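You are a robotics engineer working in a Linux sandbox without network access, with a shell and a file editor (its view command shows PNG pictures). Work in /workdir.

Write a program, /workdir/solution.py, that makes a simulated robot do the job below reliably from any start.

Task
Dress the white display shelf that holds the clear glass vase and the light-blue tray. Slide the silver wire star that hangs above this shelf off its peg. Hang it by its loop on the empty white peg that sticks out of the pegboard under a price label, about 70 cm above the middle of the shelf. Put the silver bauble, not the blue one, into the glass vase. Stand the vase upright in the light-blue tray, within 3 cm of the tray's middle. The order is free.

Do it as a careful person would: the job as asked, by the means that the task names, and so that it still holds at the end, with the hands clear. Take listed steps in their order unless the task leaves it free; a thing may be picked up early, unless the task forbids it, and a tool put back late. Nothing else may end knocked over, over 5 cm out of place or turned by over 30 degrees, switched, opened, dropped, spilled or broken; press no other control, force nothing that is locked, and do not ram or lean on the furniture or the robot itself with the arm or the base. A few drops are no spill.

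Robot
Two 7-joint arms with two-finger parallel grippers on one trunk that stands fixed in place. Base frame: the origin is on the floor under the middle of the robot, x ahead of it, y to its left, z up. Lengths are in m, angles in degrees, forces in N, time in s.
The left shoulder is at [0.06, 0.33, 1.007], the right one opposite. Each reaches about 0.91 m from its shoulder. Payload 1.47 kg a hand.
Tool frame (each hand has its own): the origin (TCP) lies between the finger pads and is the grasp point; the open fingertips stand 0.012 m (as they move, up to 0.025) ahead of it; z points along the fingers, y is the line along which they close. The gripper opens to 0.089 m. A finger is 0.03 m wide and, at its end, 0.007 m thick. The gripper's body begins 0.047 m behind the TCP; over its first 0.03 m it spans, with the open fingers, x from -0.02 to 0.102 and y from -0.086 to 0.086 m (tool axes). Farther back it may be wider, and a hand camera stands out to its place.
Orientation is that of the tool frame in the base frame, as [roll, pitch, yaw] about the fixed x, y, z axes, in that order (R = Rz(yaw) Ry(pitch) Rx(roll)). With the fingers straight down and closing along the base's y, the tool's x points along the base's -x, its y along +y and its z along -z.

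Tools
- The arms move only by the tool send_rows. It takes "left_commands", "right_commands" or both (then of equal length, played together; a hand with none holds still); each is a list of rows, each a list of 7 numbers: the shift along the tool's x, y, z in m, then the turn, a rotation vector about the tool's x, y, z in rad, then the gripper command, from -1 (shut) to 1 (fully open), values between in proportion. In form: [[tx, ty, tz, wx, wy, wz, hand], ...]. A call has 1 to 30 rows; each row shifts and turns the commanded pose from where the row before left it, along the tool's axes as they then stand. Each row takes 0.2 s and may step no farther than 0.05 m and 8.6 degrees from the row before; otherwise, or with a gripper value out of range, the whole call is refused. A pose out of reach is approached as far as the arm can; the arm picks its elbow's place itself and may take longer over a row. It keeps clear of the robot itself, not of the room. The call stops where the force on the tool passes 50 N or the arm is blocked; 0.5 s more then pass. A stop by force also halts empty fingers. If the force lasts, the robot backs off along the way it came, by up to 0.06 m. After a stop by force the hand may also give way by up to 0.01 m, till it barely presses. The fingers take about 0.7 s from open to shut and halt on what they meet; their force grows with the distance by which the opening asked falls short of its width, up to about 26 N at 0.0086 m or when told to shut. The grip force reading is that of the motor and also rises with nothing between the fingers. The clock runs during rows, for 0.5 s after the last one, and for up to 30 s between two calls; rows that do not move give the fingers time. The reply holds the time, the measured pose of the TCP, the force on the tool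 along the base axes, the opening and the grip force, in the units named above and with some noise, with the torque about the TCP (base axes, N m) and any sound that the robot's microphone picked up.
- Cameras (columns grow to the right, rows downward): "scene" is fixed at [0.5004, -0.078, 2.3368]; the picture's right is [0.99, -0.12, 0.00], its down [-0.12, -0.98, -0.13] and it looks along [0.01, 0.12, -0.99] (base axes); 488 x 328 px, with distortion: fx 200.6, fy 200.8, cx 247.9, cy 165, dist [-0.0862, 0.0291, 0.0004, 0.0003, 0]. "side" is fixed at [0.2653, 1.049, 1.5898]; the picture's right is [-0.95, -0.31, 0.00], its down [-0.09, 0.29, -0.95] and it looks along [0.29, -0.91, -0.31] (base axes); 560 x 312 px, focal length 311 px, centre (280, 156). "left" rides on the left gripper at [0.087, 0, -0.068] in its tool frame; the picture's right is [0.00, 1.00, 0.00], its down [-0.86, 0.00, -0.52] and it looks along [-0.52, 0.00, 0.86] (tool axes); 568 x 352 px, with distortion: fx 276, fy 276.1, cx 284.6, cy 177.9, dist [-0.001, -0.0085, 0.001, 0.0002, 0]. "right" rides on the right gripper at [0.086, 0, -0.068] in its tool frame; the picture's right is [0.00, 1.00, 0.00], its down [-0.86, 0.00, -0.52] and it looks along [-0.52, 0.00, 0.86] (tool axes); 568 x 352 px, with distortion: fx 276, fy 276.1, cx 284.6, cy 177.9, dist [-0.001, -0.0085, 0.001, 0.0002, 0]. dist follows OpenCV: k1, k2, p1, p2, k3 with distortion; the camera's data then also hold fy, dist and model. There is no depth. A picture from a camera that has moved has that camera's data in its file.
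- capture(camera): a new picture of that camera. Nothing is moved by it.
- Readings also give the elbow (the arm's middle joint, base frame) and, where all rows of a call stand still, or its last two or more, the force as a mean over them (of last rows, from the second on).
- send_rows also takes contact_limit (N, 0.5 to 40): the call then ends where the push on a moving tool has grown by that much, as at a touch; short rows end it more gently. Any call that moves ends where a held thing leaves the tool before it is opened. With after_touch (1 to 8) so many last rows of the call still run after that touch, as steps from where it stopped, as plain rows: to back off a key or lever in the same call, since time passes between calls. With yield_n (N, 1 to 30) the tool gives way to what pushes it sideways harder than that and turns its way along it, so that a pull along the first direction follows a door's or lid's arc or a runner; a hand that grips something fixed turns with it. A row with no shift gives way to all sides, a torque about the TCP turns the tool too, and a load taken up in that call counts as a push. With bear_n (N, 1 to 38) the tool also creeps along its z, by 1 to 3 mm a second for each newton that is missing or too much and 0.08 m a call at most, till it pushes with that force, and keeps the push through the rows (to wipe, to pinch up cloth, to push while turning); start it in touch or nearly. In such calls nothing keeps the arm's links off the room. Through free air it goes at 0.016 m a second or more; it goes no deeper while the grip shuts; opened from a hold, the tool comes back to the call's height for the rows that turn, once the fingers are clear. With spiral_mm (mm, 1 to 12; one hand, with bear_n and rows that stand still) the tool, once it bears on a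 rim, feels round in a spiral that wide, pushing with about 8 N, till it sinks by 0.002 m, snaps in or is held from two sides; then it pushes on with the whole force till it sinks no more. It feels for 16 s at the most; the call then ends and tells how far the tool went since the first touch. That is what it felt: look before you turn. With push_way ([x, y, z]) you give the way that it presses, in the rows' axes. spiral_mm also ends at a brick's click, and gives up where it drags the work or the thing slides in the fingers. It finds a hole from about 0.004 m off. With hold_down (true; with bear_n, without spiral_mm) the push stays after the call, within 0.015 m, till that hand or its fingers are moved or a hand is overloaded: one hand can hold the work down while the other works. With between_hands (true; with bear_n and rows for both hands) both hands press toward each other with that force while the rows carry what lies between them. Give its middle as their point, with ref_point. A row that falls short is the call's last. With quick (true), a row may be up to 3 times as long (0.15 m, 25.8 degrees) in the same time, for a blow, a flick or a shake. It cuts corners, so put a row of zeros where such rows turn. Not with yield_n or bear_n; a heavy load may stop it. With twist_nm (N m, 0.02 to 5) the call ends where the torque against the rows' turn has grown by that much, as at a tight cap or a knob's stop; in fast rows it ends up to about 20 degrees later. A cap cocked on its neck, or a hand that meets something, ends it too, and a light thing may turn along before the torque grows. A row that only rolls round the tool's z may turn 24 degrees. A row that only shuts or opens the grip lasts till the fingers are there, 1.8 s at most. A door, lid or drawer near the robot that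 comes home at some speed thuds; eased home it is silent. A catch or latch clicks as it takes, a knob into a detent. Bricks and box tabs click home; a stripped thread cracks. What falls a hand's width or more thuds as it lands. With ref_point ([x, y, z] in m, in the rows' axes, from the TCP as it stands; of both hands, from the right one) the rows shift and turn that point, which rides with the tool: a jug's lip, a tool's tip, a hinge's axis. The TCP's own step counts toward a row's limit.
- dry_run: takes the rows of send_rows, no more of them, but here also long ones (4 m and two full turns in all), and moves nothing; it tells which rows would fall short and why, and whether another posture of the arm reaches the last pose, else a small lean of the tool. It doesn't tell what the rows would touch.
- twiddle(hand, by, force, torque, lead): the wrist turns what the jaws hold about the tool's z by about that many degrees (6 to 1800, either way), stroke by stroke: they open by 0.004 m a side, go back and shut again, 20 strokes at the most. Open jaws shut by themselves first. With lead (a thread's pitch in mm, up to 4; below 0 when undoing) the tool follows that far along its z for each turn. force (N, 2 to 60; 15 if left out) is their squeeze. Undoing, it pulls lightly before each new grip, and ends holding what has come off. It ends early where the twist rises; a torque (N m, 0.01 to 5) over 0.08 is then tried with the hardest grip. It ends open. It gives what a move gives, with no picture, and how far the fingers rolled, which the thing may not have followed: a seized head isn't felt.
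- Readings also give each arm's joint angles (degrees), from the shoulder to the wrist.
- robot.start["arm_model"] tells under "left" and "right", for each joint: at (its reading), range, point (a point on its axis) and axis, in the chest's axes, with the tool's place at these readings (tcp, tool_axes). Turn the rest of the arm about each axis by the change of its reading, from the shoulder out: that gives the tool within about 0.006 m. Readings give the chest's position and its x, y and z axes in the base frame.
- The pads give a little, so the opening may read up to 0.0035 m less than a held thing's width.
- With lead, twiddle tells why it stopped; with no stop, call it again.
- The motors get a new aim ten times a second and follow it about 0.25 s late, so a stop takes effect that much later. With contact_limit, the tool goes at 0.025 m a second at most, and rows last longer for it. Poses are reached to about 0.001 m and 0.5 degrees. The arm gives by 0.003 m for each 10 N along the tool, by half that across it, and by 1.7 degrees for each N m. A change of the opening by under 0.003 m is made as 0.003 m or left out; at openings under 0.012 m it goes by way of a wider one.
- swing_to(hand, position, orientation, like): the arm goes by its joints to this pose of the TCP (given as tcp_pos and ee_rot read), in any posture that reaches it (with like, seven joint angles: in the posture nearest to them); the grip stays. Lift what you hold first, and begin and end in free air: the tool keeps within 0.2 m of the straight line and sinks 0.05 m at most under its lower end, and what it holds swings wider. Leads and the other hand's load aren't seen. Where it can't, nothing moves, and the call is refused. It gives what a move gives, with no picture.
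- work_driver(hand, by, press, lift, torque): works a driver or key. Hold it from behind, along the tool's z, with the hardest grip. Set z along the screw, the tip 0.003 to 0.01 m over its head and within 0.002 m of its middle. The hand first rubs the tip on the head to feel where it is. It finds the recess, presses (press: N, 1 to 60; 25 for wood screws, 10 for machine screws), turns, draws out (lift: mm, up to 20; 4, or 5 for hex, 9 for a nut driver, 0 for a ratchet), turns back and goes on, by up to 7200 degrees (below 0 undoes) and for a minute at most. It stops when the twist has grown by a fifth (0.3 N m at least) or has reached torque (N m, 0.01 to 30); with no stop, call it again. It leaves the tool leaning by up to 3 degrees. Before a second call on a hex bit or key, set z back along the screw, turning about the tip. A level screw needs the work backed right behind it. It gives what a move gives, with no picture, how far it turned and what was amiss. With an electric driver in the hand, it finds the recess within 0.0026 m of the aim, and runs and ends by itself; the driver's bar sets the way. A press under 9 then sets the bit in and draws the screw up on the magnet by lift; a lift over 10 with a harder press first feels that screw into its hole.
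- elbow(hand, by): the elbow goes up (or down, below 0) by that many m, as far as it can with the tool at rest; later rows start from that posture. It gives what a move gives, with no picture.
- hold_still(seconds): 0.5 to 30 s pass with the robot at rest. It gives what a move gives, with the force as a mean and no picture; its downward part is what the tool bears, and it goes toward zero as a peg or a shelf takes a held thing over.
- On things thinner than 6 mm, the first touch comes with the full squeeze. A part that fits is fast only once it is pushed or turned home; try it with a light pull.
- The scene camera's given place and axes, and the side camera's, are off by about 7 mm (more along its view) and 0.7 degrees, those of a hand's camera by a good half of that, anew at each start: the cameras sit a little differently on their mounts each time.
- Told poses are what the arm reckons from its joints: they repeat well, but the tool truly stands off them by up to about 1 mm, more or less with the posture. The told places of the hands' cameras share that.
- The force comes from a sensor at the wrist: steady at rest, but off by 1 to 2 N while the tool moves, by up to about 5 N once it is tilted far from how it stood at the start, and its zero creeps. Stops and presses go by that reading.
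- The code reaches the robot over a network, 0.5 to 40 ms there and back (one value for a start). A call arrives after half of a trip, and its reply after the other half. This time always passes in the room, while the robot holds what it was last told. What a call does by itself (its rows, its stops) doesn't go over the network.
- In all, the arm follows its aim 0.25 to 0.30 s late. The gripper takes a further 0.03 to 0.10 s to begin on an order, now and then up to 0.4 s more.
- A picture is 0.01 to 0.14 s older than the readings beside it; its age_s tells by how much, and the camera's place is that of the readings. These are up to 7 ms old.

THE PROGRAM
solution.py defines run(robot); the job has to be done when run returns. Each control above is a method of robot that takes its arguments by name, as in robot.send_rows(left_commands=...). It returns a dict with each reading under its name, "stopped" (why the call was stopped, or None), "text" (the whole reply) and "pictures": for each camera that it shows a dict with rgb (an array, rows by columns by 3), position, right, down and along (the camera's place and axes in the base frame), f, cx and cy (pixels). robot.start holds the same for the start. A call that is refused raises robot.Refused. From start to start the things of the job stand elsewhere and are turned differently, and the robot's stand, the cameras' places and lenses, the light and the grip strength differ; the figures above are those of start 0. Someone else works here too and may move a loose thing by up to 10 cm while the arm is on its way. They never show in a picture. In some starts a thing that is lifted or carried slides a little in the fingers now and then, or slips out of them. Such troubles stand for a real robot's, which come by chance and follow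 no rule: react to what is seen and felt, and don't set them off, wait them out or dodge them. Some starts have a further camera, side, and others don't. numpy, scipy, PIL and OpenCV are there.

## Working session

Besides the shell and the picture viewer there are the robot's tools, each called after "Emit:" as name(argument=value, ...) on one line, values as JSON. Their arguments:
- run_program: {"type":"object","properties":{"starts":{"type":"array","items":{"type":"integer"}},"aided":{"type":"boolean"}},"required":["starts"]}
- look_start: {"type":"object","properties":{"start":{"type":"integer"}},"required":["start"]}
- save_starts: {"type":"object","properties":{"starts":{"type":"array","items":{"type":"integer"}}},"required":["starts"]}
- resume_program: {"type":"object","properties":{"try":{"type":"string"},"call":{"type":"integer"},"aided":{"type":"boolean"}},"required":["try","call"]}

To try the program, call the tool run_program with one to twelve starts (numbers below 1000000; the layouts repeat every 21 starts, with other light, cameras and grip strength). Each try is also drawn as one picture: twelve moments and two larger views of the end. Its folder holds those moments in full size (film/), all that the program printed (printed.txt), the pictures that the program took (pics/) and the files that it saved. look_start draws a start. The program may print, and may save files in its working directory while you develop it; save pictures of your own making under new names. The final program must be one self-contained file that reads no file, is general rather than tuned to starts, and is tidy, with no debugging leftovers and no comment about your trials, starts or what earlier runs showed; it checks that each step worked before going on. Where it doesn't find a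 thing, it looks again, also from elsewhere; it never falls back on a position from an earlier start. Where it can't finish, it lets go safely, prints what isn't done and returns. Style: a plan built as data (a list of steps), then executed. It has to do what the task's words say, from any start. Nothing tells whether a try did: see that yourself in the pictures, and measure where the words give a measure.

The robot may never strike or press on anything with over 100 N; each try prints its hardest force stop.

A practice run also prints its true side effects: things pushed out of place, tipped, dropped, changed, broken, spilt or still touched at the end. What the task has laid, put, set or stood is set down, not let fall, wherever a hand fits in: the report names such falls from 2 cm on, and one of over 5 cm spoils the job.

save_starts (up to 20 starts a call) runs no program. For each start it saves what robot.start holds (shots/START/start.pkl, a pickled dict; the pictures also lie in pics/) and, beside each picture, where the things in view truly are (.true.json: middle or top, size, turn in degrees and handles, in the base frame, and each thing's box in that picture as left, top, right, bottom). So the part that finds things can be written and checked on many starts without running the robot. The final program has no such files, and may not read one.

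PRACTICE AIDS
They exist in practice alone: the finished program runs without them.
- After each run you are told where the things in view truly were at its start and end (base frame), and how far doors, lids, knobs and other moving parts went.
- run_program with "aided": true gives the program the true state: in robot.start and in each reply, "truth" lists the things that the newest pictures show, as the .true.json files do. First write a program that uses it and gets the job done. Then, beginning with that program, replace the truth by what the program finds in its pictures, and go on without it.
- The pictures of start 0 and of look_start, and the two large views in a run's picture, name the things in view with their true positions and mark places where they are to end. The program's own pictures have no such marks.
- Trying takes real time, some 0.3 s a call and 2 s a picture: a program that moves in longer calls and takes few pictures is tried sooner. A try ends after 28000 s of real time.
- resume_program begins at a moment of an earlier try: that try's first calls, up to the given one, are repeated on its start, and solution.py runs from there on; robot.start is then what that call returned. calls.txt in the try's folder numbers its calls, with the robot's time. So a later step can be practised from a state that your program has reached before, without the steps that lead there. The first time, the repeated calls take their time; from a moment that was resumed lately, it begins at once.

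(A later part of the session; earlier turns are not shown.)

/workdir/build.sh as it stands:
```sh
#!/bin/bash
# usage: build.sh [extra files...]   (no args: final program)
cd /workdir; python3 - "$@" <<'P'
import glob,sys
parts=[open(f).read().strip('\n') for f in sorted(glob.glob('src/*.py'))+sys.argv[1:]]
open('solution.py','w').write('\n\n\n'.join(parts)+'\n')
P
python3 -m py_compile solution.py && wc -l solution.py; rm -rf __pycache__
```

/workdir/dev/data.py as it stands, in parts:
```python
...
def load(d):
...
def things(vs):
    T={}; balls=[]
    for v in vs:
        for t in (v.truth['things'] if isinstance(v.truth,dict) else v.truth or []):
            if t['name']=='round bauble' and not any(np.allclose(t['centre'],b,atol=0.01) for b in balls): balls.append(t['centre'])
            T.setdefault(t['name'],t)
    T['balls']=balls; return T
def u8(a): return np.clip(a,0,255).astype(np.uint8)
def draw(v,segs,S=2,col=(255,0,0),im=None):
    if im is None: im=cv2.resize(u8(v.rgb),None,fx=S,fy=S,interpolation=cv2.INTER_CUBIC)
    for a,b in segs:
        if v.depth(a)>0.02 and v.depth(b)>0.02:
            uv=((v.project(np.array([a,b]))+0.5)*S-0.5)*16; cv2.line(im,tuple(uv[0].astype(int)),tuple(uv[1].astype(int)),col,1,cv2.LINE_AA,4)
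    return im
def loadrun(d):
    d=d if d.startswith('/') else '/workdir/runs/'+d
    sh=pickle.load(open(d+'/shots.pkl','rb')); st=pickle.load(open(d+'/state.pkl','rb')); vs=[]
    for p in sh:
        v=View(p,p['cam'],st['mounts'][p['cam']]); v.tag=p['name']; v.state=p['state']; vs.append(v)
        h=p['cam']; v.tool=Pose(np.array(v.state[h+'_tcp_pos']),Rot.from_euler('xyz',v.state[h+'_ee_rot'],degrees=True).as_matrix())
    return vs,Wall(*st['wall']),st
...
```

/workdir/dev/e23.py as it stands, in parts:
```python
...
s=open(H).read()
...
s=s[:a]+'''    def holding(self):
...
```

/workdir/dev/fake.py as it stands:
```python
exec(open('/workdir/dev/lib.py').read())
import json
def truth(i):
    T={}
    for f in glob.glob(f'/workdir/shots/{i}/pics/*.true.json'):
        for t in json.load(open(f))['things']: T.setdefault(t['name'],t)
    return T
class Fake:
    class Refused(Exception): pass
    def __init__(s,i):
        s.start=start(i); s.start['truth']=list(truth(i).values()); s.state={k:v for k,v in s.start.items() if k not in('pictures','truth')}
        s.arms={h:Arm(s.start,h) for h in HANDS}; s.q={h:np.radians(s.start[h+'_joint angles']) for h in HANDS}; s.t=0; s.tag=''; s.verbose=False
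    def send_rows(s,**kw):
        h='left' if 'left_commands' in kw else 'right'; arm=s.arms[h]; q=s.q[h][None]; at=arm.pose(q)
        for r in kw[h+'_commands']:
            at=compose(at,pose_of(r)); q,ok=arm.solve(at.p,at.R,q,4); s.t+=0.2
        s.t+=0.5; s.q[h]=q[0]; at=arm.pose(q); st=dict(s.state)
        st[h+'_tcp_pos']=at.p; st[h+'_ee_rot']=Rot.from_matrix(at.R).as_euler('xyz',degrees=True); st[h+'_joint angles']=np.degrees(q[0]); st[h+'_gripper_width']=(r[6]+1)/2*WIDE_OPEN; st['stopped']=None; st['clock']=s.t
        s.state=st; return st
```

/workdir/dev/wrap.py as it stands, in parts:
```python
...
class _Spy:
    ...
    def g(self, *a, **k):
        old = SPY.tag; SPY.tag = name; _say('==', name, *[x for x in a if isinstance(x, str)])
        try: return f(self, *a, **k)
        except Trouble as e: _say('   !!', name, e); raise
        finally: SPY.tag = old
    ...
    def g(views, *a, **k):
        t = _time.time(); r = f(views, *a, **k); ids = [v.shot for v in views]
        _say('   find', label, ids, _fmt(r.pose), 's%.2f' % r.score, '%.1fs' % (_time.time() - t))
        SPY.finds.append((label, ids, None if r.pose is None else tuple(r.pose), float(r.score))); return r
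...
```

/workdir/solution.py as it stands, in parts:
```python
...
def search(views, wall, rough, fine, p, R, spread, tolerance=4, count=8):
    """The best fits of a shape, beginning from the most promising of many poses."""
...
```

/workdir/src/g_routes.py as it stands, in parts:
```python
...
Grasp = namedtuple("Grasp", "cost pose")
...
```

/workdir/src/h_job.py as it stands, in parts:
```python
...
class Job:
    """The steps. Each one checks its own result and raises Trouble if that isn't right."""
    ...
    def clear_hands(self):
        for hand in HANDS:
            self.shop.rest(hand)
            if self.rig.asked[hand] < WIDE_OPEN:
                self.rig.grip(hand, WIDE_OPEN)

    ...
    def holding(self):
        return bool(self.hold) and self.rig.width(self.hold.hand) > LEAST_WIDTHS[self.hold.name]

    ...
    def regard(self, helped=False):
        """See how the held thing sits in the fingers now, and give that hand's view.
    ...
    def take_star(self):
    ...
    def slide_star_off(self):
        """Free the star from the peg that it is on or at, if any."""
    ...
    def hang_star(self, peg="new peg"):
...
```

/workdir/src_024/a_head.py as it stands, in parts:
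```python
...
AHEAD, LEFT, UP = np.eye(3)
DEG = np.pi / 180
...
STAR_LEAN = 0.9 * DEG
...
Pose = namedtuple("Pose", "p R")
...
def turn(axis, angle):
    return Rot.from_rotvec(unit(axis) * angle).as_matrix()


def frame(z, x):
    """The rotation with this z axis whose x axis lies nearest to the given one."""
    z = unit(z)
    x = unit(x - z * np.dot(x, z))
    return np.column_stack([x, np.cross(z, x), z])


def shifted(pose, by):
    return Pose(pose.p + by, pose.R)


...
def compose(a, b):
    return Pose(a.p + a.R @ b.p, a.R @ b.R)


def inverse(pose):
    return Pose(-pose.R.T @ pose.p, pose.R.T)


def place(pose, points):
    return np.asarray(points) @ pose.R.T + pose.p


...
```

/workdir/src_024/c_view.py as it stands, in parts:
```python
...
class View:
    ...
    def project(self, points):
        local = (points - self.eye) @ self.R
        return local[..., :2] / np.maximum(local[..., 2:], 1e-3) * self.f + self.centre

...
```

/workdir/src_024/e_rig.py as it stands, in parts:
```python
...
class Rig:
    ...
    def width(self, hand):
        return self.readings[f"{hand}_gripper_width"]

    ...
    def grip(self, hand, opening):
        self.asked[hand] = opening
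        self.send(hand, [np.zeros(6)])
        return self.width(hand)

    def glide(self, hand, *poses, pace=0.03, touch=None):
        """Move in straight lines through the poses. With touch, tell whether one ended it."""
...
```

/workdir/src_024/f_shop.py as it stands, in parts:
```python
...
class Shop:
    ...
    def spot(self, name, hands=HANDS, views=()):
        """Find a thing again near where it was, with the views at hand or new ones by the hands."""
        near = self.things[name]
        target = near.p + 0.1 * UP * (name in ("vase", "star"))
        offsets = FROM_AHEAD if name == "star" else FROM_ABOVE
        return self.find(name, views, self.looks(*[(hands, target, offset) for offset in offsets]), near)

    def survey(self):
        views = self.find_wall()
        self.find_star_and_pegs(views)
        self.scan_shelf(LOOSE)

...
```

```bash
cd /workdir && cat > dev/brush.py <<'P'
import glob,re,ast,sys,pickle,numpy as np
from scipy.spatial.transform import Rotation as Rot
for f in sorted(sum((glob.glob('runs/%s_start*/log.txt'%r) for r in sys.argv[1:]),[])):
    T=open(f).read().split('\n')
    def vec(l,k): return np.array(ast.literal_eval(re.findall(r'\[[^]]*\]',l)[k]),float)
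    try:
        peg=vec([l for l in T if 'find old peg' in l][-1],1)
        i=[k for k,l in enumerate(T) if l.startswith('== take_star')][0]; T=T[i:]
        sp=[l for l in T if 'find star' in l][0]; held=[l for l in T if 'find held' in l]
    except IndexError: continue
    def eye(l,z=0.246): return vec(l,1)+Rot.from_rotvec(np.radians(vec(l,2))).apply([0,0,z])
    slips=[vec(l,0) for l in T if '  slip star' in l]
    ex=[l for l in T if 'lim 3' in l][0]; lift=[l for l in T if ' 3 rows lim None' in l or ' 4 rows lim None' in l][0]
    print(f.split('/')[1],'peg',peg,'apex-peg',((eye(sp,0.2605)-peg)*1000).round(1),'held eye-peg',((eye(held[0])-peg)*1000).round(1),'tool dy %.1f'%(1000*(vec(ex,0)-vec(lift,0))[1]),'after',((eye(held[1])-peg)*1000).round(1)[1:],'slip',slips[1], 'q',vec(ex,1).astype(int))
P
python3 dev/brush.py 018 023; grep -n "def peg_wires" -A8 src/d_find.py; grep -n "def star_wires" -A16 src/d_find.py
```

```text
018_start54 peg [0.5917 0.4373 1.4848] apex-peg [104.2  -2.4  -2.7] held eye-peg [106.   -0.6  -5. ] tool dy 0.8 after [ 1.2 11.8] slip [12.2  0.7 -2.8] q [  38  -40  -47  120 -132   -2  -78]
018_start55 peg [0.492  0.4359 1.4837] apex-peg [102.8  -1.9  -0.9] held eye-peg [102.9  -2.4  -3.7] tool dy 1.4 after [-1.3 14.8] slip [0.4 0.1 0.1] q [ 29 -56 -17 136 103 -19  61]
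018_start56 peg [0.4385 0.4823 1.4831] apex-peg [109.    2.8   2.5] held eye-peg [111.1   5.2   1.8] tool dy -0.7 after [ 6.  14.6] slip [ 0.4  0.9 -0.3] q [ 40 -71 -22 131 115 -34  36]
018_start57 peg [0.4373 0.3923 1.4882] apex-peg [107.3  -2.9  -6.5] held eye-peg [108.2  -1.6  -8.6] tool dy 0.5 after [-0.9 13.8] slip [-2.   0.4 -0.1] q [ 28 -63  -6 138 116 -26  54]
018_start58 peg [0.5397 0.4373 1.4853] apex-peg [105.3  -0.4  -4.7] held eye-peg [107.6   2.6  -7.3] tool dy -0.6 after [ 1.9 15.8] slip [ 0.1  0.6 -0. ] q [  45  -64  -47  135 -104   15 -119]
018_start59 peg [0.4874 0.4354 1.4858] apex-peg [106.9   0.5  -2. ] held eye-peg [107.2   2.1  -4.6] tool dy 0.1 after [ 2.3 14.4] slip [-0.   0.7 -0.3] q [ 55 -65 -22 137  87 -42  66]
018_start60 peg [0.4368 0.4352 1.4846] apex-peg [108.5   0.7  -0.2] held eye-peg [110.4   5.8  -1.4] tool dy 0.1 after [ 6.5 13.9] slip [ 8.   0.5 -1.1] q [ 60 -74 -15 139  93 -53  59]
018_start61 peg [0.4378 0.3866 1.4869] apex-peg [109.8  -1.   -0.9] held eye-peg [107.2  -3.2  -2.7] tool dy -0.7 after [-2.7 14.7] slip [-0.7  0.6  0.2] q [  26  -77  -29  152  -76   17 -135]
018_start62 peg [0.4884 0.4849 1.4841] apex-peg [107.5   0.3  -0.5] held eye-peg [108.2   2.   -3.8] tool dy -0.3 after [ 2.7 14.1] slip [-1.   0.9 -0.4] q [  19  -49  -41  122 -146  -17  -65]
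018_start63 peg [0.4885 0.3854 1.4848] apex-peg [106.9   0.   -2.4] held eye-peg [107.7   1.3  -4. ] tool dy 0.3 after [ 1.9 14.7] slip [-0.1  0.3  0.1] q [  25  -63  -32  145  -92    8 -118]
018_start64 peg [0.4906 0.3315 1.4827] apex-peg [106.5   0.5  -1.9] held eye-peg [106.6   1.   -2.6] tool dy 0.2 after [ 1.2 15.5] slip [1.2 0.4 0.5] q [  6 -51  10 139 107 -13  80]
018_start65 peg [0.4888 0.4844 1.484 ] apex-peg [107.6   0.9  -1.2] held eye-peg [107.   -0.4  -1.6] tool dy 0.4 after [-0.3 14.8] slip [-0.4  0.3 -0.3] q [   7  -44  -42  130 -109  -25 -101]
023_start66 peg [0.4905 0.3831 1.4835] apex-peg [104.7  -0.2  -0.6] held eye-peg [107.    1.1  -3.2] tool dy 1.0 after [ 1.7 14.5] slip [ 0.3 -0.2 -0.1] q [  43  -74  -35  145  -98   26 -120]
023_start67 peg [0.3877 0.5325 1.4851] apex-peg [108.6   2.5  -0.9] held eye-peg [108.8   1.9  -3. ] tool dy 1.2 after [ 3.7 15.5] slip [1.2 0.7 0.4] q [  42 -106  -37  145  -72   44 -166]
023_start68 peg [0.4897 0.4829 1.484 ] apex-peg [105.8   0.3  -1.5] held eye-peg [104.8  -0.7  -4.3] tool dy -1.5 after [-1.2 -4.7] slip [ 66.8   1.3 -20.2] q [  57  -94  -43  141  -97   39 -144]
023_start69 peg [0.4389 0.4339 1.4839] apex-peg [106.6   0.3  -1.1] held eye-peg [107.3  -0.5  -3.2] tool dy -0.7 after [-0.8 14.9] slip [ 0.   0.4 -0.1] q [  45  -92  -34  149  -86   37 -141]
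023_start70 peg [0.4384 0.4349 1.4838] apex-peg [ 1.067e+02  4.000e-01 -1.000e-01] held eye-peg [106.9   0.3  -2.9] tool dy 0.4 after [ 1.8 14.1] slip [ 0.1  1.4 -0.2] q [  53  -98  -33  149  -91   45 -141]
023_start71 peg [0.3889 0.4352 1.4841] apex-peg [106.6  -1.2  -1.9] held eye-peg [107.7  -3.5  -3.3] tool dy 0.4 after [-2.4 12.1] slip [ 5.9  0.9 -2.3] q [  34  -98  -30  154  -69   35 -152]
023_start72 peg [0.4384 0.3884 1.4841] apex-peg [106.1  -2.7  -4.4] held eye-peg [103.7  -2.8  -6.6] tool dy 1.0 after [-1.5 15. ] slip [-0.1  0.4 -0.6] q [  49  -90  -30  151  -91   41 -131]
023_start73 peg [0.3888 0.3364 1.4841] apex-peg [106.7  -0.7  -1.7] held eye-peg [105.7   0.8  -3.1] tool dy -1.0 after [ 1.5 11.6] slip [ 9.8  1.7 -3.7] q [  38  -90  -16  157  -74   38 -130]
023_start74 peg [0.4369 0.383  1.4848] apex-peg [109.3   2.4   1. ] held eye-peg [111.3   2.9  -1.1] tool dy -0.8 after [ 3.1 14.8] slip [ 1.3  1.4 -0.2] q [  31  -81  -29  152  -79   23 -133]
023_start76 peg [0.4889 0.4349 1.485 ] apex-peg [106.1  -1.4  -4.2] held eye-peg [105.6  -0.9  -7.5] tool dy -2.2 after [-3.7 15.6] slip [ 1.4 -0.2  1.1] q [  49  -82  -41  144  -96   31 -132]
023_start81 peg [0.4391 0.4352 1.4845] apex-peg [107.3  -0.3  -2.1] held eye-peg [ 1.059e+02 -1.000e-01 -4.200e+00] tool dy -1.8 after [-2.5 13.9] slip [-0.4 -0.8 -0.5] q [  35  -85  -37  150  -81   25 -142]
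023_start86 peg [0.4873 0.4841 1.4831] apex-peg [108.2   0.6   0.9] held eye-peg [107.9   2.9  -0.9] tool dy 1.1 after [ 6.4 16. ] slip [-0.1  2.6 -0. ] q [  53  -91  -44  141  -94   36 -144]
26:def peg_wires(length):
27-    """A peg's rod and turned-up tip, from where the rod bends."""
28-    return [(np.zeros(3), (length - 0.01) * AHEAD), (np.zeros(3), PEG_TIP)]
29-
30-
31-class Shape:
32-    """Lines by which a thing is known in a picture: wires, or dark and pale edges of glass."""
33-
34-    def __init__(self, lines, spacing, thickness=0.0, pale=()):
16:def star_wires():
17-    """The star's wires around its middle as it hangs: outline, spokes and loop."""
18-    angles, radii = np.arange(10) * 36 * DEG - STAR_LEAN, np.tile([STAR_RADIUS, STAR_RADIUS / 2], 5)
19-    corners = radii[:, None] * (np.outer(np.sin(angles), LEFT) + np.outer(np.cos(angles), UP))
20-    spokes = [(side * STAR_BULGE * AHEAD, corner) for side in (-1, 1) for corner in corners]
21-    loop = [(a * [1, side, 1], b * [1, side, 1]) for side in (-1, 1)
22-            for a, b in zip(STAR_LOOP, STAR_LOOP[1:])]
23-    return closed(corners) + spokes + loop
24-
25-
26-def peg_wires(length):
27-    """A peg's rod and turned-up tip, from where the rod bends."""
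28-    return [(np.zeros(3), (length - 0.01) * AHEAD), (np.zeros(3), PEG_TIP)]
29-
30-
31-class Shape:
32-    """Lines by which a thing is known in a picture: wires, or dark and pale edges of glass."""
```

```bash
cd /workdir && for d in 018_start55 023_start69 023_start71; do echo "### $d"; grep "find new peg\|find old peg" runs/$d/log.txt | cut -c1-90; awk '/== slide_star_off/{f=1} f' runs/$d/log.txt | grep -v -E "predicted|choose|hold_still|1 rows lim None|shot" | sed -e 's/the force on the tool changed.*//' | cut -c1-170 | head -34; done
```

```text
### 018_start55
   find new peg [8, 9] [0.5749, 0.036, 1.453] [0.0, -0.0, 0.0] s1.25 1.2s
   find old peg [10, 11] [0.492, 0.4359, 1.4837] [0.0, -0.0, 0.0] s1.10 0.7s
== slide_star_off
== regard
   find held [26] [0.5949, 0.4344, 1.234] [0.2, -0.0, -0.0] s0.53 2.2s
      slip star [-0.2, -0.5, -0.2] [0.0, 0.1, 0.2] s0.53
== ease_star
90 t 252.2 left 17 rows lim 3 [0.4448, 0.4348, 1.3045] q [29, -56, -17, 136, 103, -19, 61] F [4.6, 1.8, -7.2] w 0.0036 g 24.6 
== regard
   find held [27] [0.4495, 0.4355, 1.2525] [0.2, 0.1, -0.2] s0.50 1.5s
      slip star [0.4, 0.1, 0.1] [-0.0, 0.1, -0.2] s0.50
== hang_star
== bring_star_before new peg
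== ease_star
92 t 266.7 left 30 rows lim 3 [0.4774, 0.1501, 1.3054] q [-25, -44, 52, 122, 118, -18, 91] F [4.3, 1.5, -7.2] w 0.0039 g 24.8 
93 t 272.2 left 13 rows lim 3 [0.5069, 0.0589, 1.277] q [-43, -42, 76, 110, 116, -24, 98] F [4.0, 1.5, -7.1] w 0.0039 g 24.9 
== regard
95 t 276.0 right 12 rows lim None [0.3205, -0.1451, 1.3384] q [54, -73, -10, 159, 21, -5, -31] F [-2.0, 0.5, -0.3] w 0.0885 g 0.0 
   find held [28, 29] [0.5035, 0.0659, 1.2218] [7.0, 6.7, 0.5] s0.45 4.3s
      slip star [20.4, 0.5, -5.3] [-0.1, 6.6, 0.9] s0.45
97 t 283.8 right 13 rows lim None [0.3196, -0.5342, 1.1882] q [-4, -48, -24, 123, -10, 79, -23] F [-0.7, 0.4, 0.1] w 0.0888 g 0.0 
== bring_star_before new peg
== ease_star
98 t 288.2 left 14 rows lim 3 [0.5033, 0.058, 1.2793] q [-58, -47, 89, 99, 120, -40, 99] F [5.1, 1.8, -7.4] w 0.0039 g 25.1 
== ease_star
99 t 298.4 left 29 rows lim 3 [0.7112, 0.0356, 1.262] q [-97, -60, 95, 74, 129, -10, 108] F [4.3, 1.7, -7.3] w 0.0039 g 25.1 
== release
122 t 322.9 left 12 rows lim 5 [0.6517, 0.0361, 1.2405] q [-82, -68, 84, 92, 137, -4, 109] F [4.5, 1.7, -5.9] w 0.0179 g 0.2 
== check_star
== spot star
123 t 329.8 right 19 rows lim None [0.5274, -0.0487, 1.3656] q [-36, -33, 48, 100, 34, 40, 137] F [-1.3, 0.1, 0.1] w 0.0885 g 0.0 
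   find star [30] [0.7206, 0.0364, 1.195] [0.0, -0.8, 0.2] s0.46 0.5s
== clear_hands
125 t 338.0 left 30 rows lim None [0.0774, 0.5731, 1.457] q [-38, -85, -21, 147, 4, 2, 23] F [5.5, 2.9, -4.2] w 0.0179 g 0.0 
126 t 341.7 left 15 rows lim None [0.307, 0.5516, 1.18] q [-16, -49, -13, 129, -18, 73, -14] F [1.6, 0.5, -1.1] w 0.0179 g 0.0 
128 t 348.7 right 22 rows lim None [0.3258, -0.5421, 1.1808] q [-9, -43, -17, 123, -16, 79, -15] F [-0.2, 0.3, 0.2] w 0.0885 g 0.1 
### 023_start69
   find new peg [8, 9] [0.5297, 0.0393, 1.4546] [0.0, -0.0, 0.0] s1.29 0.3s
   find old peg [10, 11] [0.4389, 0.4339, 1.4839] [0.0, -0.0, 0.0] s1.16 1.0s
== slide_star_off
== regard
   find held [26] [0.5453, 0.4347, 1.2347] [0.3, 0.2, 0.4] s0.56 6.1s
      slip star [0.5, -0.8, -0.5] [0.2, 0.2, 0.3] s0.56
== ease_star
93 t 254.0 left 18 rows lim 3 [0.3898, 0.4332, 1.3054] q [45, -92, -34, 149, -86, 37, -141] F [0.0, 0.6, -1.7] w 0.0041 g 24.5 sv0.091 
== regard
   find held [27] [0.3947, 0.4344, 1.2528] [0.3, 0.2, 0.1] s0.54 6.9s
      slip star [0.0, 0.4, -0.1] [-0.1, -0.0, -0.3] s0.54
== hang_star
== bring_star_before new peg
== ease_star
95 t 269.9 left 30 rows lim 3 [0.4115, 0.1406, 1.305] q [47, -50, 0, 141, -91, 47, -85] F [0.1, 0.5, -1.4] w 0.0041 g 24.5 sv0.111 
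96 t 277.5 left 19 rows lim 3 [0.4609, -0.0082, 1.2815] q [46, -19, 11, 121, -95, 57, -62] F [0.3, 0.9, -1.0] w 0.0041 g 24.7 sv0.126 
== regard
98 t 281.6 right 12 rows lim None [0.2716, -0.2464, 1.405] q [88, -92, -12, 134, -50, 54, 18] F [-0.3, -0.4, 0.0] w 0.0887 g 0.2 sv0.133 
   find held [28, 29] [0.4636, -0.0198, 1.23] [-13.8, 3.7, -0.2] s0.47 4.2s
      slip star [13.0, 0.7, -0.9] [-0.2, 3.5, -0.6] s0.47
100 t 289.6 right 14 rows lim None [0.2913, -0.5323, 1.1836] q [45, -76, -21, 132, -59, 106, 26] F [0.1, -0.2, 0.1] w 0.0887 g 0.1 sv0.155 
== bring_star_before new peg
== ease_star
101 t 294.0 left 13 rows lim 3 [0.4604, -0.0086, 1.2819] q [45, -19, 13, 123, -100, 59, -57] F [-0.3, 0.7, -1.3] w 0.0041 g 25.0 sv0.128 
== ease_star
102 t 303.0 left 24 rows lim 3 [0.6233, 0.0375, 1.2593] q [34, -3, 2, 109, -116, 40, -60] F [-0.3, 1.2, -0.9] w 0.0041 g 24.7 sv0.098 
== release
119 t 321.6 left 12 rows lim 5 [0.5638, 0.0385, 1.2446] q [35, -12, 6, 120, -114, 46, -60] F [0.3, 1.0, 0.3] w 0.018 g 0.1 sv0.108 
== check_star
== spot star
120 t 326.6 left 14 rows lim None [0.4306, -0.0304, 1.356] q [50, -4, 18, 86, -66, 84, -46] F [0.2, 0.7, 0.2] w 0.018 g 0.1 sv0.096 
   find star [30] [0.6426, 0.0381, 1.1944] [-0.0, 0.2, 0.4] s0.71 0.8s
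== clear_hands
122 t 333.1 left 19 rows lim None [0.2908, 0.5442, 1.1882] q [30, -54, -54, 104, -3, 103, -35] F [-0.4, 0.8, 0.1] w 0.018 g 0.1 sv0.117 
### 023_start71
   find new peg [8, 9] [0.4816, 0.0393, 1.4563] [0.0, 0.0, 0.0] s1.25 1.5s
   find old peg [10, 11] [0.3889, 0.4352, 1.4841] [-0.0, 0.0, 0.0] s1.20 2.1s
== slide_star_off
== regard
   find held [25] [0.4966, 0.4343, 1.2348] [0.6, 0.0, -0.6] s0.51 6.5s
      slip star [0.1, -1.5, 0.9] [0.3, -0.0, -0.3] s0.51
== ease_star
86 t 218.1 left 18 rows lim 3 [0.3408, 0.4337, 1.3036] q [34, -98, -30, 154, -69, 35, -152] F [0.0, -0.3, -1.5] w 0.0036 g 24.8 sv0.094 
== regard
   find held [26] [0.3456, 0.4346, 1.2503] [0.4, 1.5, -0.7] s0.46 5.5s
      slip star [5.9, 0.9, -2.3] [-0.2, 1.5, 0.1] s0.46
== hang_star
== bring_star_before new peg
== ease_star
88 t 233.5 left 30 rows lim 3 [0.3734, 0.1462, 1.3044] q [18, -61, 16, 146, -72, 27, -96] F [0.0, -0.1, -1.2] w 0.004 g 25.3 sv0.083 
89 t 239.6 left 15 rows lim 3 [0.4139, 0.0387, 1.2787] q [7, -44, 35, 134, -78, 33, -78] F [0.0, -0.3, -1.2] w 0.004 g 24.4 sv0.091 
== regard
91 t 243.7 right 13 rows lim None [0.2411, -0.1764, 1.3429] q [17, -90, 3, 155, 68, 36, -60] F [0.5, -0.2, 0.0] w 0.0884 g 0.1 sv0.098 
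   find held [27, 28] [0.414, 0.0396, 1.2243] [-0.5, 6.6, 0.8] s0.41 4.1s
      slip star [22.8, 2.6, -2.9] [-0.5, 6.8, 0.6] s0.41
93 t 252.2 right 15 rows lim None [0.2504, -0.5546, 1.1775] q [5, -67, -58, 126, 16, 85, -49] F [0.0, -0.3, 0.1] w 0.0884 g 0.1 sv0.136 
== bring_star_before new peg
== ease_star
94 t 254.8 left 5 rows lim 3 [0.4125, 0.0383, 1.2786] q [2, -47, 39, 135, -88, 30, -67] F [0.0, -0.2, -1.4] w 0.004 g 25.0 sv0.082 
== ease_star
95 t 259.7 left 13 rows lim 3 [0.5155, 0.0378, 1.2649] q [-10, -28, 44, 125, -108, 34, -52] F [0.0, -0.2, -1.2] w 0.004 g 24.5 sv0.087 
== release
122 t 286.7 left 12 rows lim 5 [0.4554, 0.0386, 1.2379] q [-4, -40, 44, 135, -101, 33, -52] F [-0.1, -0.1, 0.7] w 0.0179 g 0.0 sv0.084 
== check_star
== spot star
   find star [29] [0.5178, 0.0383, 1.1956] [0.2, -0.3, -0.1] s0.75 0.5s
== clear_hands
125 t 300.6 left 29 rows lim None [0.2514, 0.5668, 1.1791] q [14, -64, -38, 118, -20, 92, -24] F [0.0, -0.3, 0.4] w 0.0179 g 0.0 sv0.137 
```

```bash
cd /workdir && cat dev/data.py | head -50; python3 - <<'P'
import pickle,numpy as np
from PIL import Image
S=pickle.load(open('runs/023_start71/shots.pkl','rb')); S2=pickle.load(open('runs/023_start68/shots.pkl','rb'))
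ims=[S[27]['rgb'],S[28]['rgb'],S2[48]['rgb'],S2[49]['rgb']]
im=np.vstack([np.hstack(ims[:2]),np.hstack(ims[2:])]); Image.fromarray(im).resize((im.shape[1]*3//2,im.shape[0]*3//2),Image.LANCZOS).save('v/held4.png')
P
```

```text
exec(open('/workdir/dev/fake.py').read())
def survey_dir(i): return sorted(glob.glob(f'/workdir/runs/01[012]_start{i}'))[-1]
def load(d):
    sh=pickle.load(open(d+'/shots.pkl','rb')); vs=[]
    for p in sh:
        v=View(p,p['cam'],np.zeros(6)); v.tag=p['name']; v.truth=p['truth']; v.state=p['state']; vs.append(v)
    f=d+'/cal.pkl'
    if not os.path.exists(f):
        X=max((guess_board(v,np.arange(0.55,1.1,0.002)) for v in vs[:2]),key=lambda g:g[0])[1][0]
        pickle.dump(calibrate(vs[:18],X),open(f,'wb'))
    m,b=pickle.load(open(f,'rb'))
    for v in vs: v.set_mount(m[v.hand])
    return vs,m,b
def things(vs):
    T={}; balls=[]
    for v in vs:
        for t in (v.truth['things'] if isinstance(v.truth,dict) else v.truth or []):
            if t['name']=='round bauble' and not any(np.allclose(t['centre'],b,atol=0.01) for b in balls): balls.append(t['centre'])
            T.setdefault(t['name'],t)
    T['balls']=balls; return T
def u8(a): return np.clip(a,0,255).astype(np.uint8)
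def draw(v,segs,S=2,col=(255,0,0),im=None):
    if im is None: im=cv2.resize(u8(v.rgb),None,fx=S,fy=S,interpolation=cv2.INTER_CUBIC)
    for a,b in segs:
        if v.depth(a)>0.02 and v.depth(b)>0.02:
            uv=((v.project(np.array([a,b]))+0.5)*S-0.5)*16; cv2.line(im,tuple(uv[0].astype(int)),tuple(uv[1].astype(int)),col,1,cv2.LINE_AA,4)
    return im
def loadrun(d):
    d=d if d.startswith('/') else '/workdir/runs/'+d
    sh=pickle.load(open(d+'/shots.pkl','rb')); st=pickle.load(open(d+'/state.pkl','rb')); vs=[]
    for p in sh:
        v=View(p,p['cam'],st['mounts'][p['cam']]); v.tag=p['name']; v.state=p['state']; vs.append(v)
        h=p['cam']; v.tool=Pose(np.array(v.state[h+'_tcp_pos']),Rot.from_euler('xyz',v.state[h+'_ee_rot'],degrees=True).as_matrix())
    return vs,Wall(*st['wall']),st
def fm(s): return '%s %s s%.2f'%(s.pose.p.round(4),np.degrees(Rot.from_matrix(s.pose.R).as_rotvec()).round(1),s.score) if s.pose else 'none'
def vase_lines(pose):
    foot,belly,neck=(place(pose,hexagon(*r)) for r in VASE_INSIDE); return closed(foot)+closed(belly)+closed(neck)+list(zip(foot,belly))+list(zip(belly,neck))
```

View /workdir/v/held4.png

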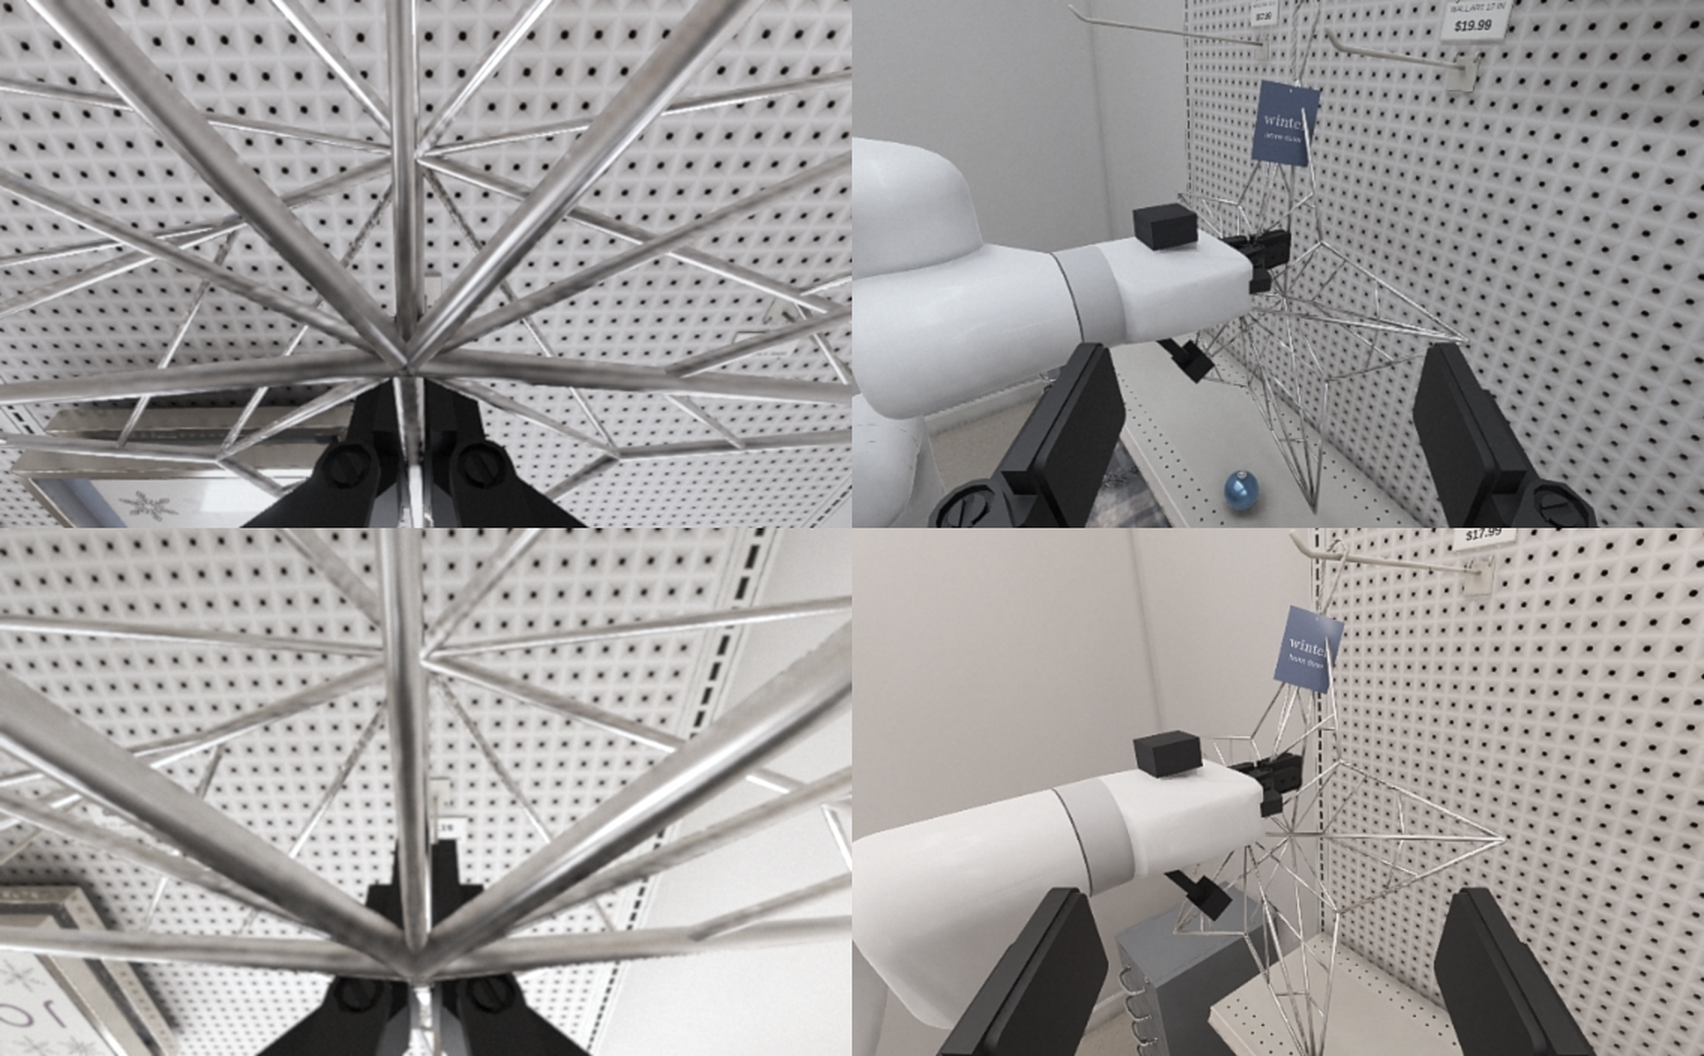

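```bash
cd /workdir && cat > /tmp/pad.py <<'P'
exec(open('/workdir/dev/data.py').read())
vs,wall,st=loadrun('023_start71')
v=vs[28]; w=v.state['right_gripper_width']; print(w)
segs=[]
for z in np.arange(-0.05,0.021,0.01):
    segs.append((place(v.tool,[-0.015,w/2,z]),place(v.tool,[0.015,w/2,z])))
S=5
im=cv2.resize(u8(255*(v.rgb/255.)**0.5),None,fx=S,fy=S,interpolation=cv2.INTER_CUBIC)
im=draw(v,segs,S,(255,0,0),im); im=draw(v,[segs[5]],S,(0,255,0),im)
a=im[210*S:352*S,360*S:510*S]
v=vs[24]; print(v.tag,v.hand)
pose=Pose(np.array(st['finds'][[i for i,f in enumerate(st['finds']) if f[0]=='star' and f[1]==[24]][0]][2][0]),np.eye(3))
segs=[(pose.p+[-0.029*(1-z/0.202),-0.015,z],pose.p+[-0.029*(1-z/0.202),0.015,z]) for z in (0.04,0.06,0.08,0.10)]
v2=vs[3]; im=draw(v2,segs,S); c=(v2.project(pose.p+[0,0,0.09])*S).astype(int).ravel()
b=im[max(0,c[1]-355):,max(0,c[0]-375):][:710,:750]
from PIL import Image
Image.fromarray(np.hstack([a,cv2.resize(b,(750,710))])).save('/workdir/v/pad.png')
P
python3 /tmp/pad.py
```

```text
0.0884
reach left/tmp/pad.py:8: RuntimeWarning: invalid value encountered in sqrt
  im=cv2.resize(u8(255*(v.rgb/255.)**0.5),None,fx=S,fy=S,interpolation=cv2.INTER_CUBIC)
<string>:21: RuntimeWarning: invalid value encountered in cast
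```

View /workdir/v/pad.png

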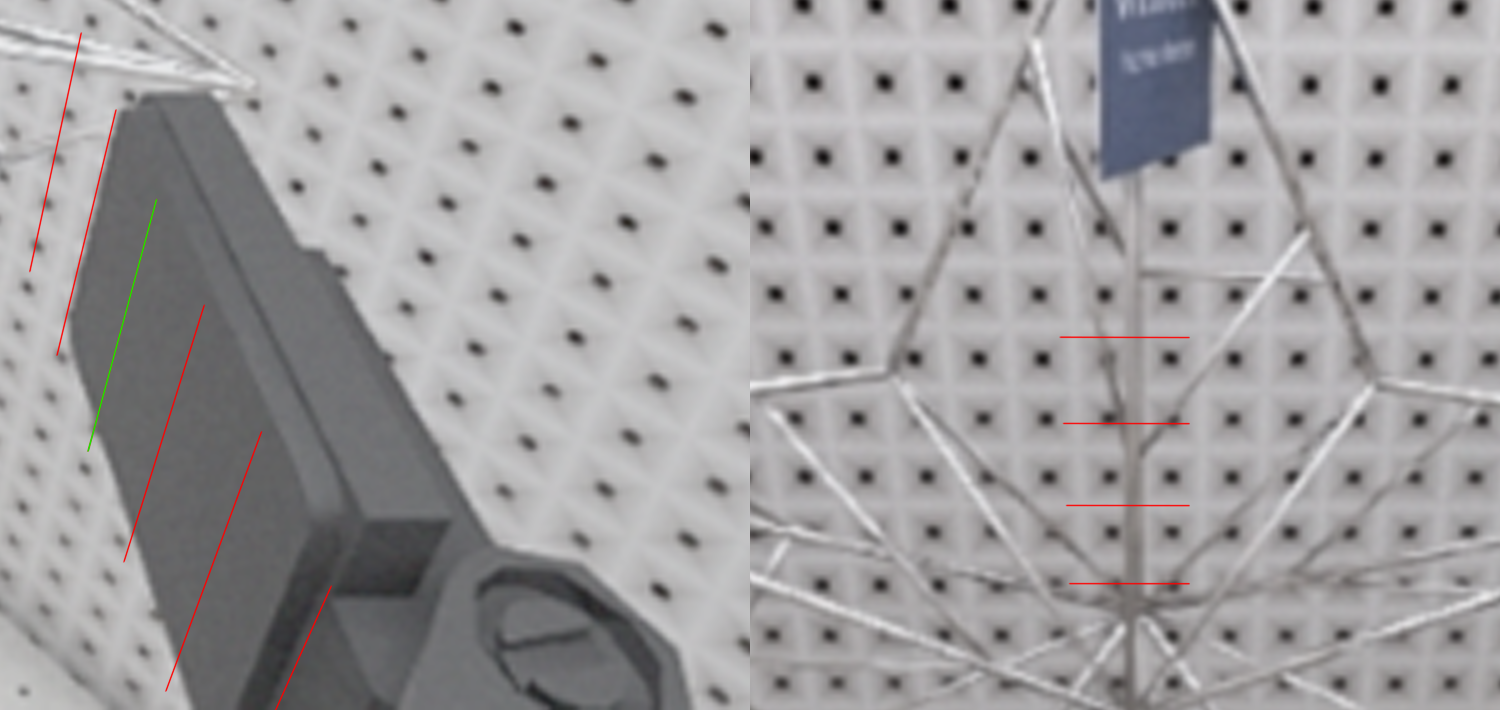

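```bash
cd /workdir && cat > dev/creep.py <<'P'
import glob,re,ast,sys,pickle,numpy as np
from scipy.spatial.transform import Rotation as Rot
rows=[]
for f in sorted(sum((glob.glob('runs/%s_start*/log.txt'%r) for r in sys.argv[1:]),[])):
    T=open(f).read().split('\n')
    def vec(l,k): return np.array(ast.literal_eval(re.findall(r'\[[^]]*\]',l)[k]),float)
    try:
        i=[k for k,l in enumerate(T) if l.startswith('== take_star')][0]; T=T[i:]
        j=[k for k,l in enumerate(T) if l.startswith('== release')][0]; T=T[:j]
        sp=[l for l in T if 'find star' in l][0]; held=[l for l in T if 'find held' in l]
    except IndexError: continue
    mv=[l for l in T if 'rows lim' in l and re.search(r' w 0.00[2-6]',l)]
    if len(mv)<3 or not held: continue
    ws=[float(re.search(r' w ([\d.]+)',l).group(1))*1000 for l in mv]
    sl=[vec(l,1) for l in T if '  slip star' in l]
    rows.append(((vec(mv[0],0)-vec(sp,1))[0]*1000,f.split('/')[1],((vec(mv[0],0)-vec(sp,1))*1000).round(1),((vec(mv[1],0)-vec(held[0],1))*1000).round(1),np.round(ws[:6],1),[float(s[1]) for s in sl]))
for r in sorted(rows,key=lambda r:r[0]): print(*r[1:])
P
python3 dev/creep.py 015 016 017 018 023; grep -n "def star_grasps" -A6 src_015/*.py src_017/*.py | grep -v '"""'; grep -l "star_grasps" runs/*/solution.py | head -3;  grep -h "0.052 \* spoke\|\* spoke" runs/*/solution.py | sort | uniq -c
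```

```text
016_start30 [-5.7 -0.7 52. ] [60.7 42.6 -3.5] [3.2 3.2 3.2 5.7] []
023_start76 [-5.7 -0.1 52. ] [-5.3 -1.6 52.7] [4. 4. 4. 4. 4. 4.] [-0.1, 0.2, 0.5]
023_start81 [-5.5 -0.4 52.2] [-6.7 -1.5 51.3] [3.1 3.1 3.1 3.1 3.1 3.1] [-0.4, 0.1, 0.3]
018_start58 [-5.4  0.2 51.4] [-5.9 -4.6 52.4] [3.2 3.2 3.2 3.2 3.2 3.2] [0.4, 0.0, 0.0]
017_start48 [-5.4 -0.8 52. ] [ 68.2 331.6  67. ] [3.8 3.8 3.8 3.8 3.8 3.8] []
017_start39 [-5.3 -1.  52.3] [ 72.4 392.1  62.2] [3.3 3.3 3.3 2.9 2.9 2.9] []
018_start54 [-5.3 -1.3 52.2] [-5.2 -2.4 51.9] [3.7 3.7 4.  4.  4.  4. ] [0.2, 3.4, -0.0, 3.0]
023_start66 [-5.3  0.1 51.9] [-4.8 -0.2 52.2] [3.1 3.1 3.1 3.1 3.1 3.1] [0.5, 0.0, -0.2]
017_start52 [-5.2 -0.8 52. ] [ 76.3 395.2  62. ] [4.1 4.1 4.1 4.1 4.1 4.1] []
023_start70 [-5.2 -0.5 52.1] [-5.5 -2.9 52.2] [3.6 3.6 3.6 3.6 3.6 3.6] [-0.0, 0.1, -0.1]
016_start37 [-5.1 -1.6 52.3] [ 60.8 395.7  69.7] [3.5 3.5 3.5 3.5 3.5 3.5] []
017_start41 [-5.1 -1.3 52.4] [ 59.8 332.4  72.5] [4.4 4.4 4.4 4.4 4.4 4.4] []
017_start51 [-5.1 -0.9 51.7] [ 79.3 425.2  65.2] [4.  4.  4.  4.3 4.3 4.3] []
023_start69 [-5.1 -1.7 52.4] [-4.4 -0.8 52.4] [4.1 4.1 4.1 4.1 4.1 4.1] [0.2, -0.0, 3.5]
015_start23 [-5.  -0.5 52.5] [ 61.7 394.4  66.9] [3.4 3.4 3.4 3.4 4.2 4.2] []
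016_start27 [-5.  -1.  51.2] [61.4 44.6 11.9] [3.2 3.2 3.2 4.4] []
017_start38 [-5.   0.3 52.5] [ 74.4 394.9  60.3] [3.2 3.2 3.2 3.2 3.2 3.2] []
017_start46 [-5.  -0.1 52.6] [ 79.4 423.2  60.7] [3.2 3.2 3.6 3.6 3.6 3.6] []
018_start63 [-5.  -1.3 51.7] [-5.5 -2.  51.5] [3.6 3.6 3.6 3.6 3.6 3.6] [0.1, 0.0, 0.3]
023_start68 [-5.  -1.6 52.2] [-5.7 -0.3 51.9] [3.2 3.2 3.2 3.2 3.2 3.2] [-0.1, 20.5, 21.8, 3.6, 0.2, -1.6, -2.0]
018_start56 [-4.9 -1.9 51.6] [-6.  -1.2 50.3] [3.1 3.1 3.1 3.1 3.1 3.1] [0.0, 0.3, -0.4]
018_start62 [-4.9 -1.6 52.8] [-5.6 -2.1 52.1] [3.2 3.2 3.2 3.2 3.2 3.2] [0.0, -0.3, 0.2]
016_start26 [-4.8 -0.5 51.4] [ 63.3 420.9  61.5] [3.3 3.3 3.3 3.3 3.3 3.3] []
016_start33 [-4.8 -0.6 51.5] [ 57.9 395.1  67.5] [3.6 3.6 3.1 3.1 3.1 3.1] []
017_start40 [-4.8 -0.8 52.4] [ 79.7 364.7  53.2] [3.6 3.6 3.6 3.6 3.6 3.6] []
015_start25 [-4.8 -1.  51.9] [ 61.2 424.1  62.6] [3.1 3.1 3.1 3.1 3.1 3.1] []
023_start67 [-4.8 -0.2 51.7] [-5.2 -1.4 51.6] [3.2 3.2 3.2 3.2 3.2 3.2] [0.1, 0.2, -0.4]
023_start74 [-4.8 -1.5 52.2] [-5.3 -2.2 51.6] [3.2 3.2 3.2 3.2 3.2 3.2] [0.0, 0.3, -0.4]
016_start35 [-4.7 -1.3 52.3] [ 59.3 364.9  58.4] [3.6 3.6 3.6 3.6 3.6 3.6] []
018_start57 [-4.7 -0.3 52.1] [-5.  -6.7 51.6] [3.2 3.2 3.2 3.2 3.2 3.2] [0.1, -0.3, 0.1]
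016_start36 [-4.7 -0.9 52.7] [ 58.4 397.7  58.4] [3.1 3.1 3.1 3.1 3.1 3.1] []
017_start42 [-4.6 -0.4 52.2] [ 74.1 395.7  63.6] [3.2 3.2 3.2 3.2 3.2 3.2] []
017_start53 [-4.6 -0.9 52.3] [ 72.3 426.   57.9] [3.2 3.2 3.2 3.2 3.2 3.2] []
018_start55 [-4.6 -1.1 51.8] [-4.6 -1.  52.5] [3.6 3.6 3.6 3.9 3.9 3.9] [0.1, 0.1, 6.6]
023_start71 [-4.6 -0.9 51.6] [-5.1 -1.  51.2] [3.2 3.2 3.6 4.  4.  4. ] [-0.0, 1.5, 6.8]
015_start24 [-4.6  0.1 51.3] [ 57.4 425.9  65.5] [3.2 3.2 3.2 3.2 3.2 3.2] []
018_start60 [-4.6 -0.6 52. ] [-4.8 -1.6 51.4] [3.7 3.7 4.1 4.1 4.1 4.1] [0.4, 2.7, 2.2]
016_start34 [-4.5 -1.7 52.1] [ 61.7 365.7  64.5] [3.2 3.2 4.1 4.1 4.1 4.1] []
017_start45 [-4.5 -1.1 52.4] [ 80.5 423.8  63. ] [3.2 3.2 3.2 4.  4.  4. ] []
018_start59 [-4.4 -0.9 52.3] [-4.8 -2.2 51.7] [4. 4. 4. 4. 4. 4.] [0.5, 0.0, -0.3]
023_start72 [-4.4 -1.1 52. ] [-4.6 -1.9 51.9] [4. 4. 4. 4. 4. 4.] [-0.3, -0.1, 1.0]
015_start21 [-4.4 -0.8 52.2] [ 60.4 394.5  64.3] [3.1 3.1 3.1 2.8 2.8 2.8] []
023_start86 [-4.4 -0.7 52. ] [-3.3 -2.  51.3] [3.2 3.2 3.2 3.2 3.2 3.2] [0.2, 0.1, -0.8]
018_start64 [-4.3 -0.6 50.7] [-3.2  1.  50.7] [4. 4. 4. 4. 4. 4.] [0.2, 0.0, 4.6]
017_start49 [-4.3 -0.9 52. ] [ 73.2 397.7  63.8] [3.2 3.2 3.2 3.2 3.2 3.2] []
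018_start65 [-4.3 -1.7 50.8] [-6.  -2.3 50.3] [3.2 3.2 3.2 3.2 3.2 3.2] [-0.1, 0.0, -0.1]
023_start73 [-4.3  0.3 51.6] [-4.2 -1.9 50.8] [3.6 3.6 3.9 3.9 3.9 3.9] [-0.0, 3.0, 0.1, 3.7]
016_start29 [-4.  -1.1 51.6] [ 61.  395.2  58.1] [3.2 3.2 3.2 3.2 3.2 3.2] []
018_start61 [-4.   0.2 51.6] [-5.4 -2.9 51.3] [3.8 3.8 3.8 3.8 3.8 3.8] [-0.7, -0.2, -0.2]
016_start28 [-3.9 -0.7 51.2] [79.5 42.8 20.9] [3.3 3.3 3.3 3.3] []
src_015/g_routes.py:91:def star_grasps():
src_015/g_routes.py-93-    spoke = turn(AHEAD, STAR_LEAN) @ UP
src_015/g_routes.py-94-    return [Grasp(0.0, Pose(0.052 * spoke - 0.005 * AHEAD, frame(AHEAD, side * spoke))) for side in (-1, 1)]
src_015/g_routes.py-95-
src_015/g_routes.py-96-
src_015/g_routes.py-97-def by_the_eye(eye, R):
--
src_017/g_routes.py:91:def star_grasps():
src_017/g_routes.py-93-    spoke = turn(AHEAD, STAR_LEAN) @ UP
src_017/g_routes.py-94-    return [Grasp(0.0, Pose(0.052 * spoke - 0.005 * AHEAD, frame(AHEAD, side * spoke))) for side in (-1, 1)]
src_017/g_routes.py-95-
src_017/g_routes.py-96-
src_017/g_routes.py-97-def by_the_eye(eye, R):
runs/013_start0/solution.py
runs/014_start0/solution.py
runs/014_start22/solution.py
     28     return [Grasp(0.0, Pose(0.052 * spoke - 0.005 * AHEAD, frame(AHEAD, side * spoke))) for side in (-1, 1)]
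     46     return [Grasp(cost, Pose(0.052 * spoke - 0.005 * AHEAD, frame(AHEAD, side * spoke)))
```

```bash
cd /workdir && cat > dev/x_star.py <<'P'
# pinch depths on the star
DEPTH = [0.0]
def star_grasps():
    spoke = turn(AHEAD, STAR_LEAN) @ UP
    return [Grasp(0.0, Pose(0.052 * spoke + DEPTH[0] * AHEAD, frame(AHEAD, -spoke)))]
def run(robot):
    job = Job(robot); rig = job.rig; job.shop.survey()
    k = int(abs(job.things['new peg'].p[1] * 20 + 0.22) + 0.5) + 3 * int(job.shop.wall.x * 20 + 0.5)
    order = {0: [-0.026, -0.012, 0.003], 1: [-0.005, -0.018, 0.012], 2: [-0.009, -0.022, 0.0]}[int(SEL[round(job.shop.wall.x, 1)])]
    for d in order:
        DEPTH[0] = d; job.clear_hands()
        try:
            job.take_star(); h = job.hold.hand; w0 = rig.width(h); job.slide_star_off(); g0 = job.hold.grasp; out = []
            def state():
                job.regard(helped=True); g = compose(g0, inverse(job.hold.grasp))
                return '%s %s w%.1f' % ((1000 * (job.hold.grasp.p - g0.p)).round(1), np.degrees(Rot.from_matrix(g.R).as_rotvec()).round(1), 1000 * rig.width(h))
            at = shifted(rig.pose(h), np.array([-0.06, 0, -0.06])); rig.glide(h, at)
            for a in (-28, 28):
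                rig.glide(h, Pose(at.p, turn(LEFT, a * DEG) @ at.R)); robot.hold_still(seconds=10); rig.glide(h, at); out.append(state())
            print('depth', d, 'w %.1f' % (1000 * w0), *out, sep=' | ')
            if d == order[-1]:
                rig.grip(h, 0.012); rig.grip(h, 0.0); print('   opened:', state() if job.holding() else 'lost')
            job.hang_star('old peg'); job.shop.spot('star')
        except Trouble as e:
            print('depth', d, 'trouble', e)
            if job.hold: return
SEL = {0.9: 0, 0.8: 1, 0.7: 2}
P
./build.sh dev/x_star.py dev/wrap.py; python3 - <<'P'
import glob,json
for i in range(21):
    for f in glob.glob(f'/workdir/shots/{i}/pics/*scene*.true.json')+glob.glob(f'/workdir/shots/{i}/pics/*.true.json'):
        T=json.load(open(f)); T=T['things'] if isinstance(T,dict) else T
        p=[t for t in T if t['name']=='picture peg']
        if p: print(i,round(p[0]['top'][0]+0.11,3),p[0]['top'][1],end='; '); break
P
```

```text
1966 solution.py
0 0.8 -0.011; 1 0.8 -0.061; 2 0.8 0.089; 3 0.8 -0.011; 4 0.7 0.139; 5 0.8 0.089; 6 0.75 0.039; 7 0.75 0.039; 8 0.7 0.039; 9 0.75 -0.011; 10 0.7 -0.061; 11 0.75 -0.011; 12 0.9 0.039; 13 0.8 0.039; 14 0.75 0.089; 15 0.75 -0.011; 16 0.85 0.039; 17 0.8 0.039; 18 0.75 0.039; 19 0.75 -0.011; 20 0.8 0.089; 
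```

```bash
cd /workdir && sed -i 's/^SEL = .*/SEL = {0.9: 0, 0.85: 1, 0.8: 2}/; s/SEL\[round(job.shop.wall.x, 1)\]/SEL[round(round(job.shop.wall.x * 20) \/ 20, 2)]/' dev/x_star.py && ./build.sh dev/x_star.py dev/wrap.py
```

```text
1966 solution.py
```

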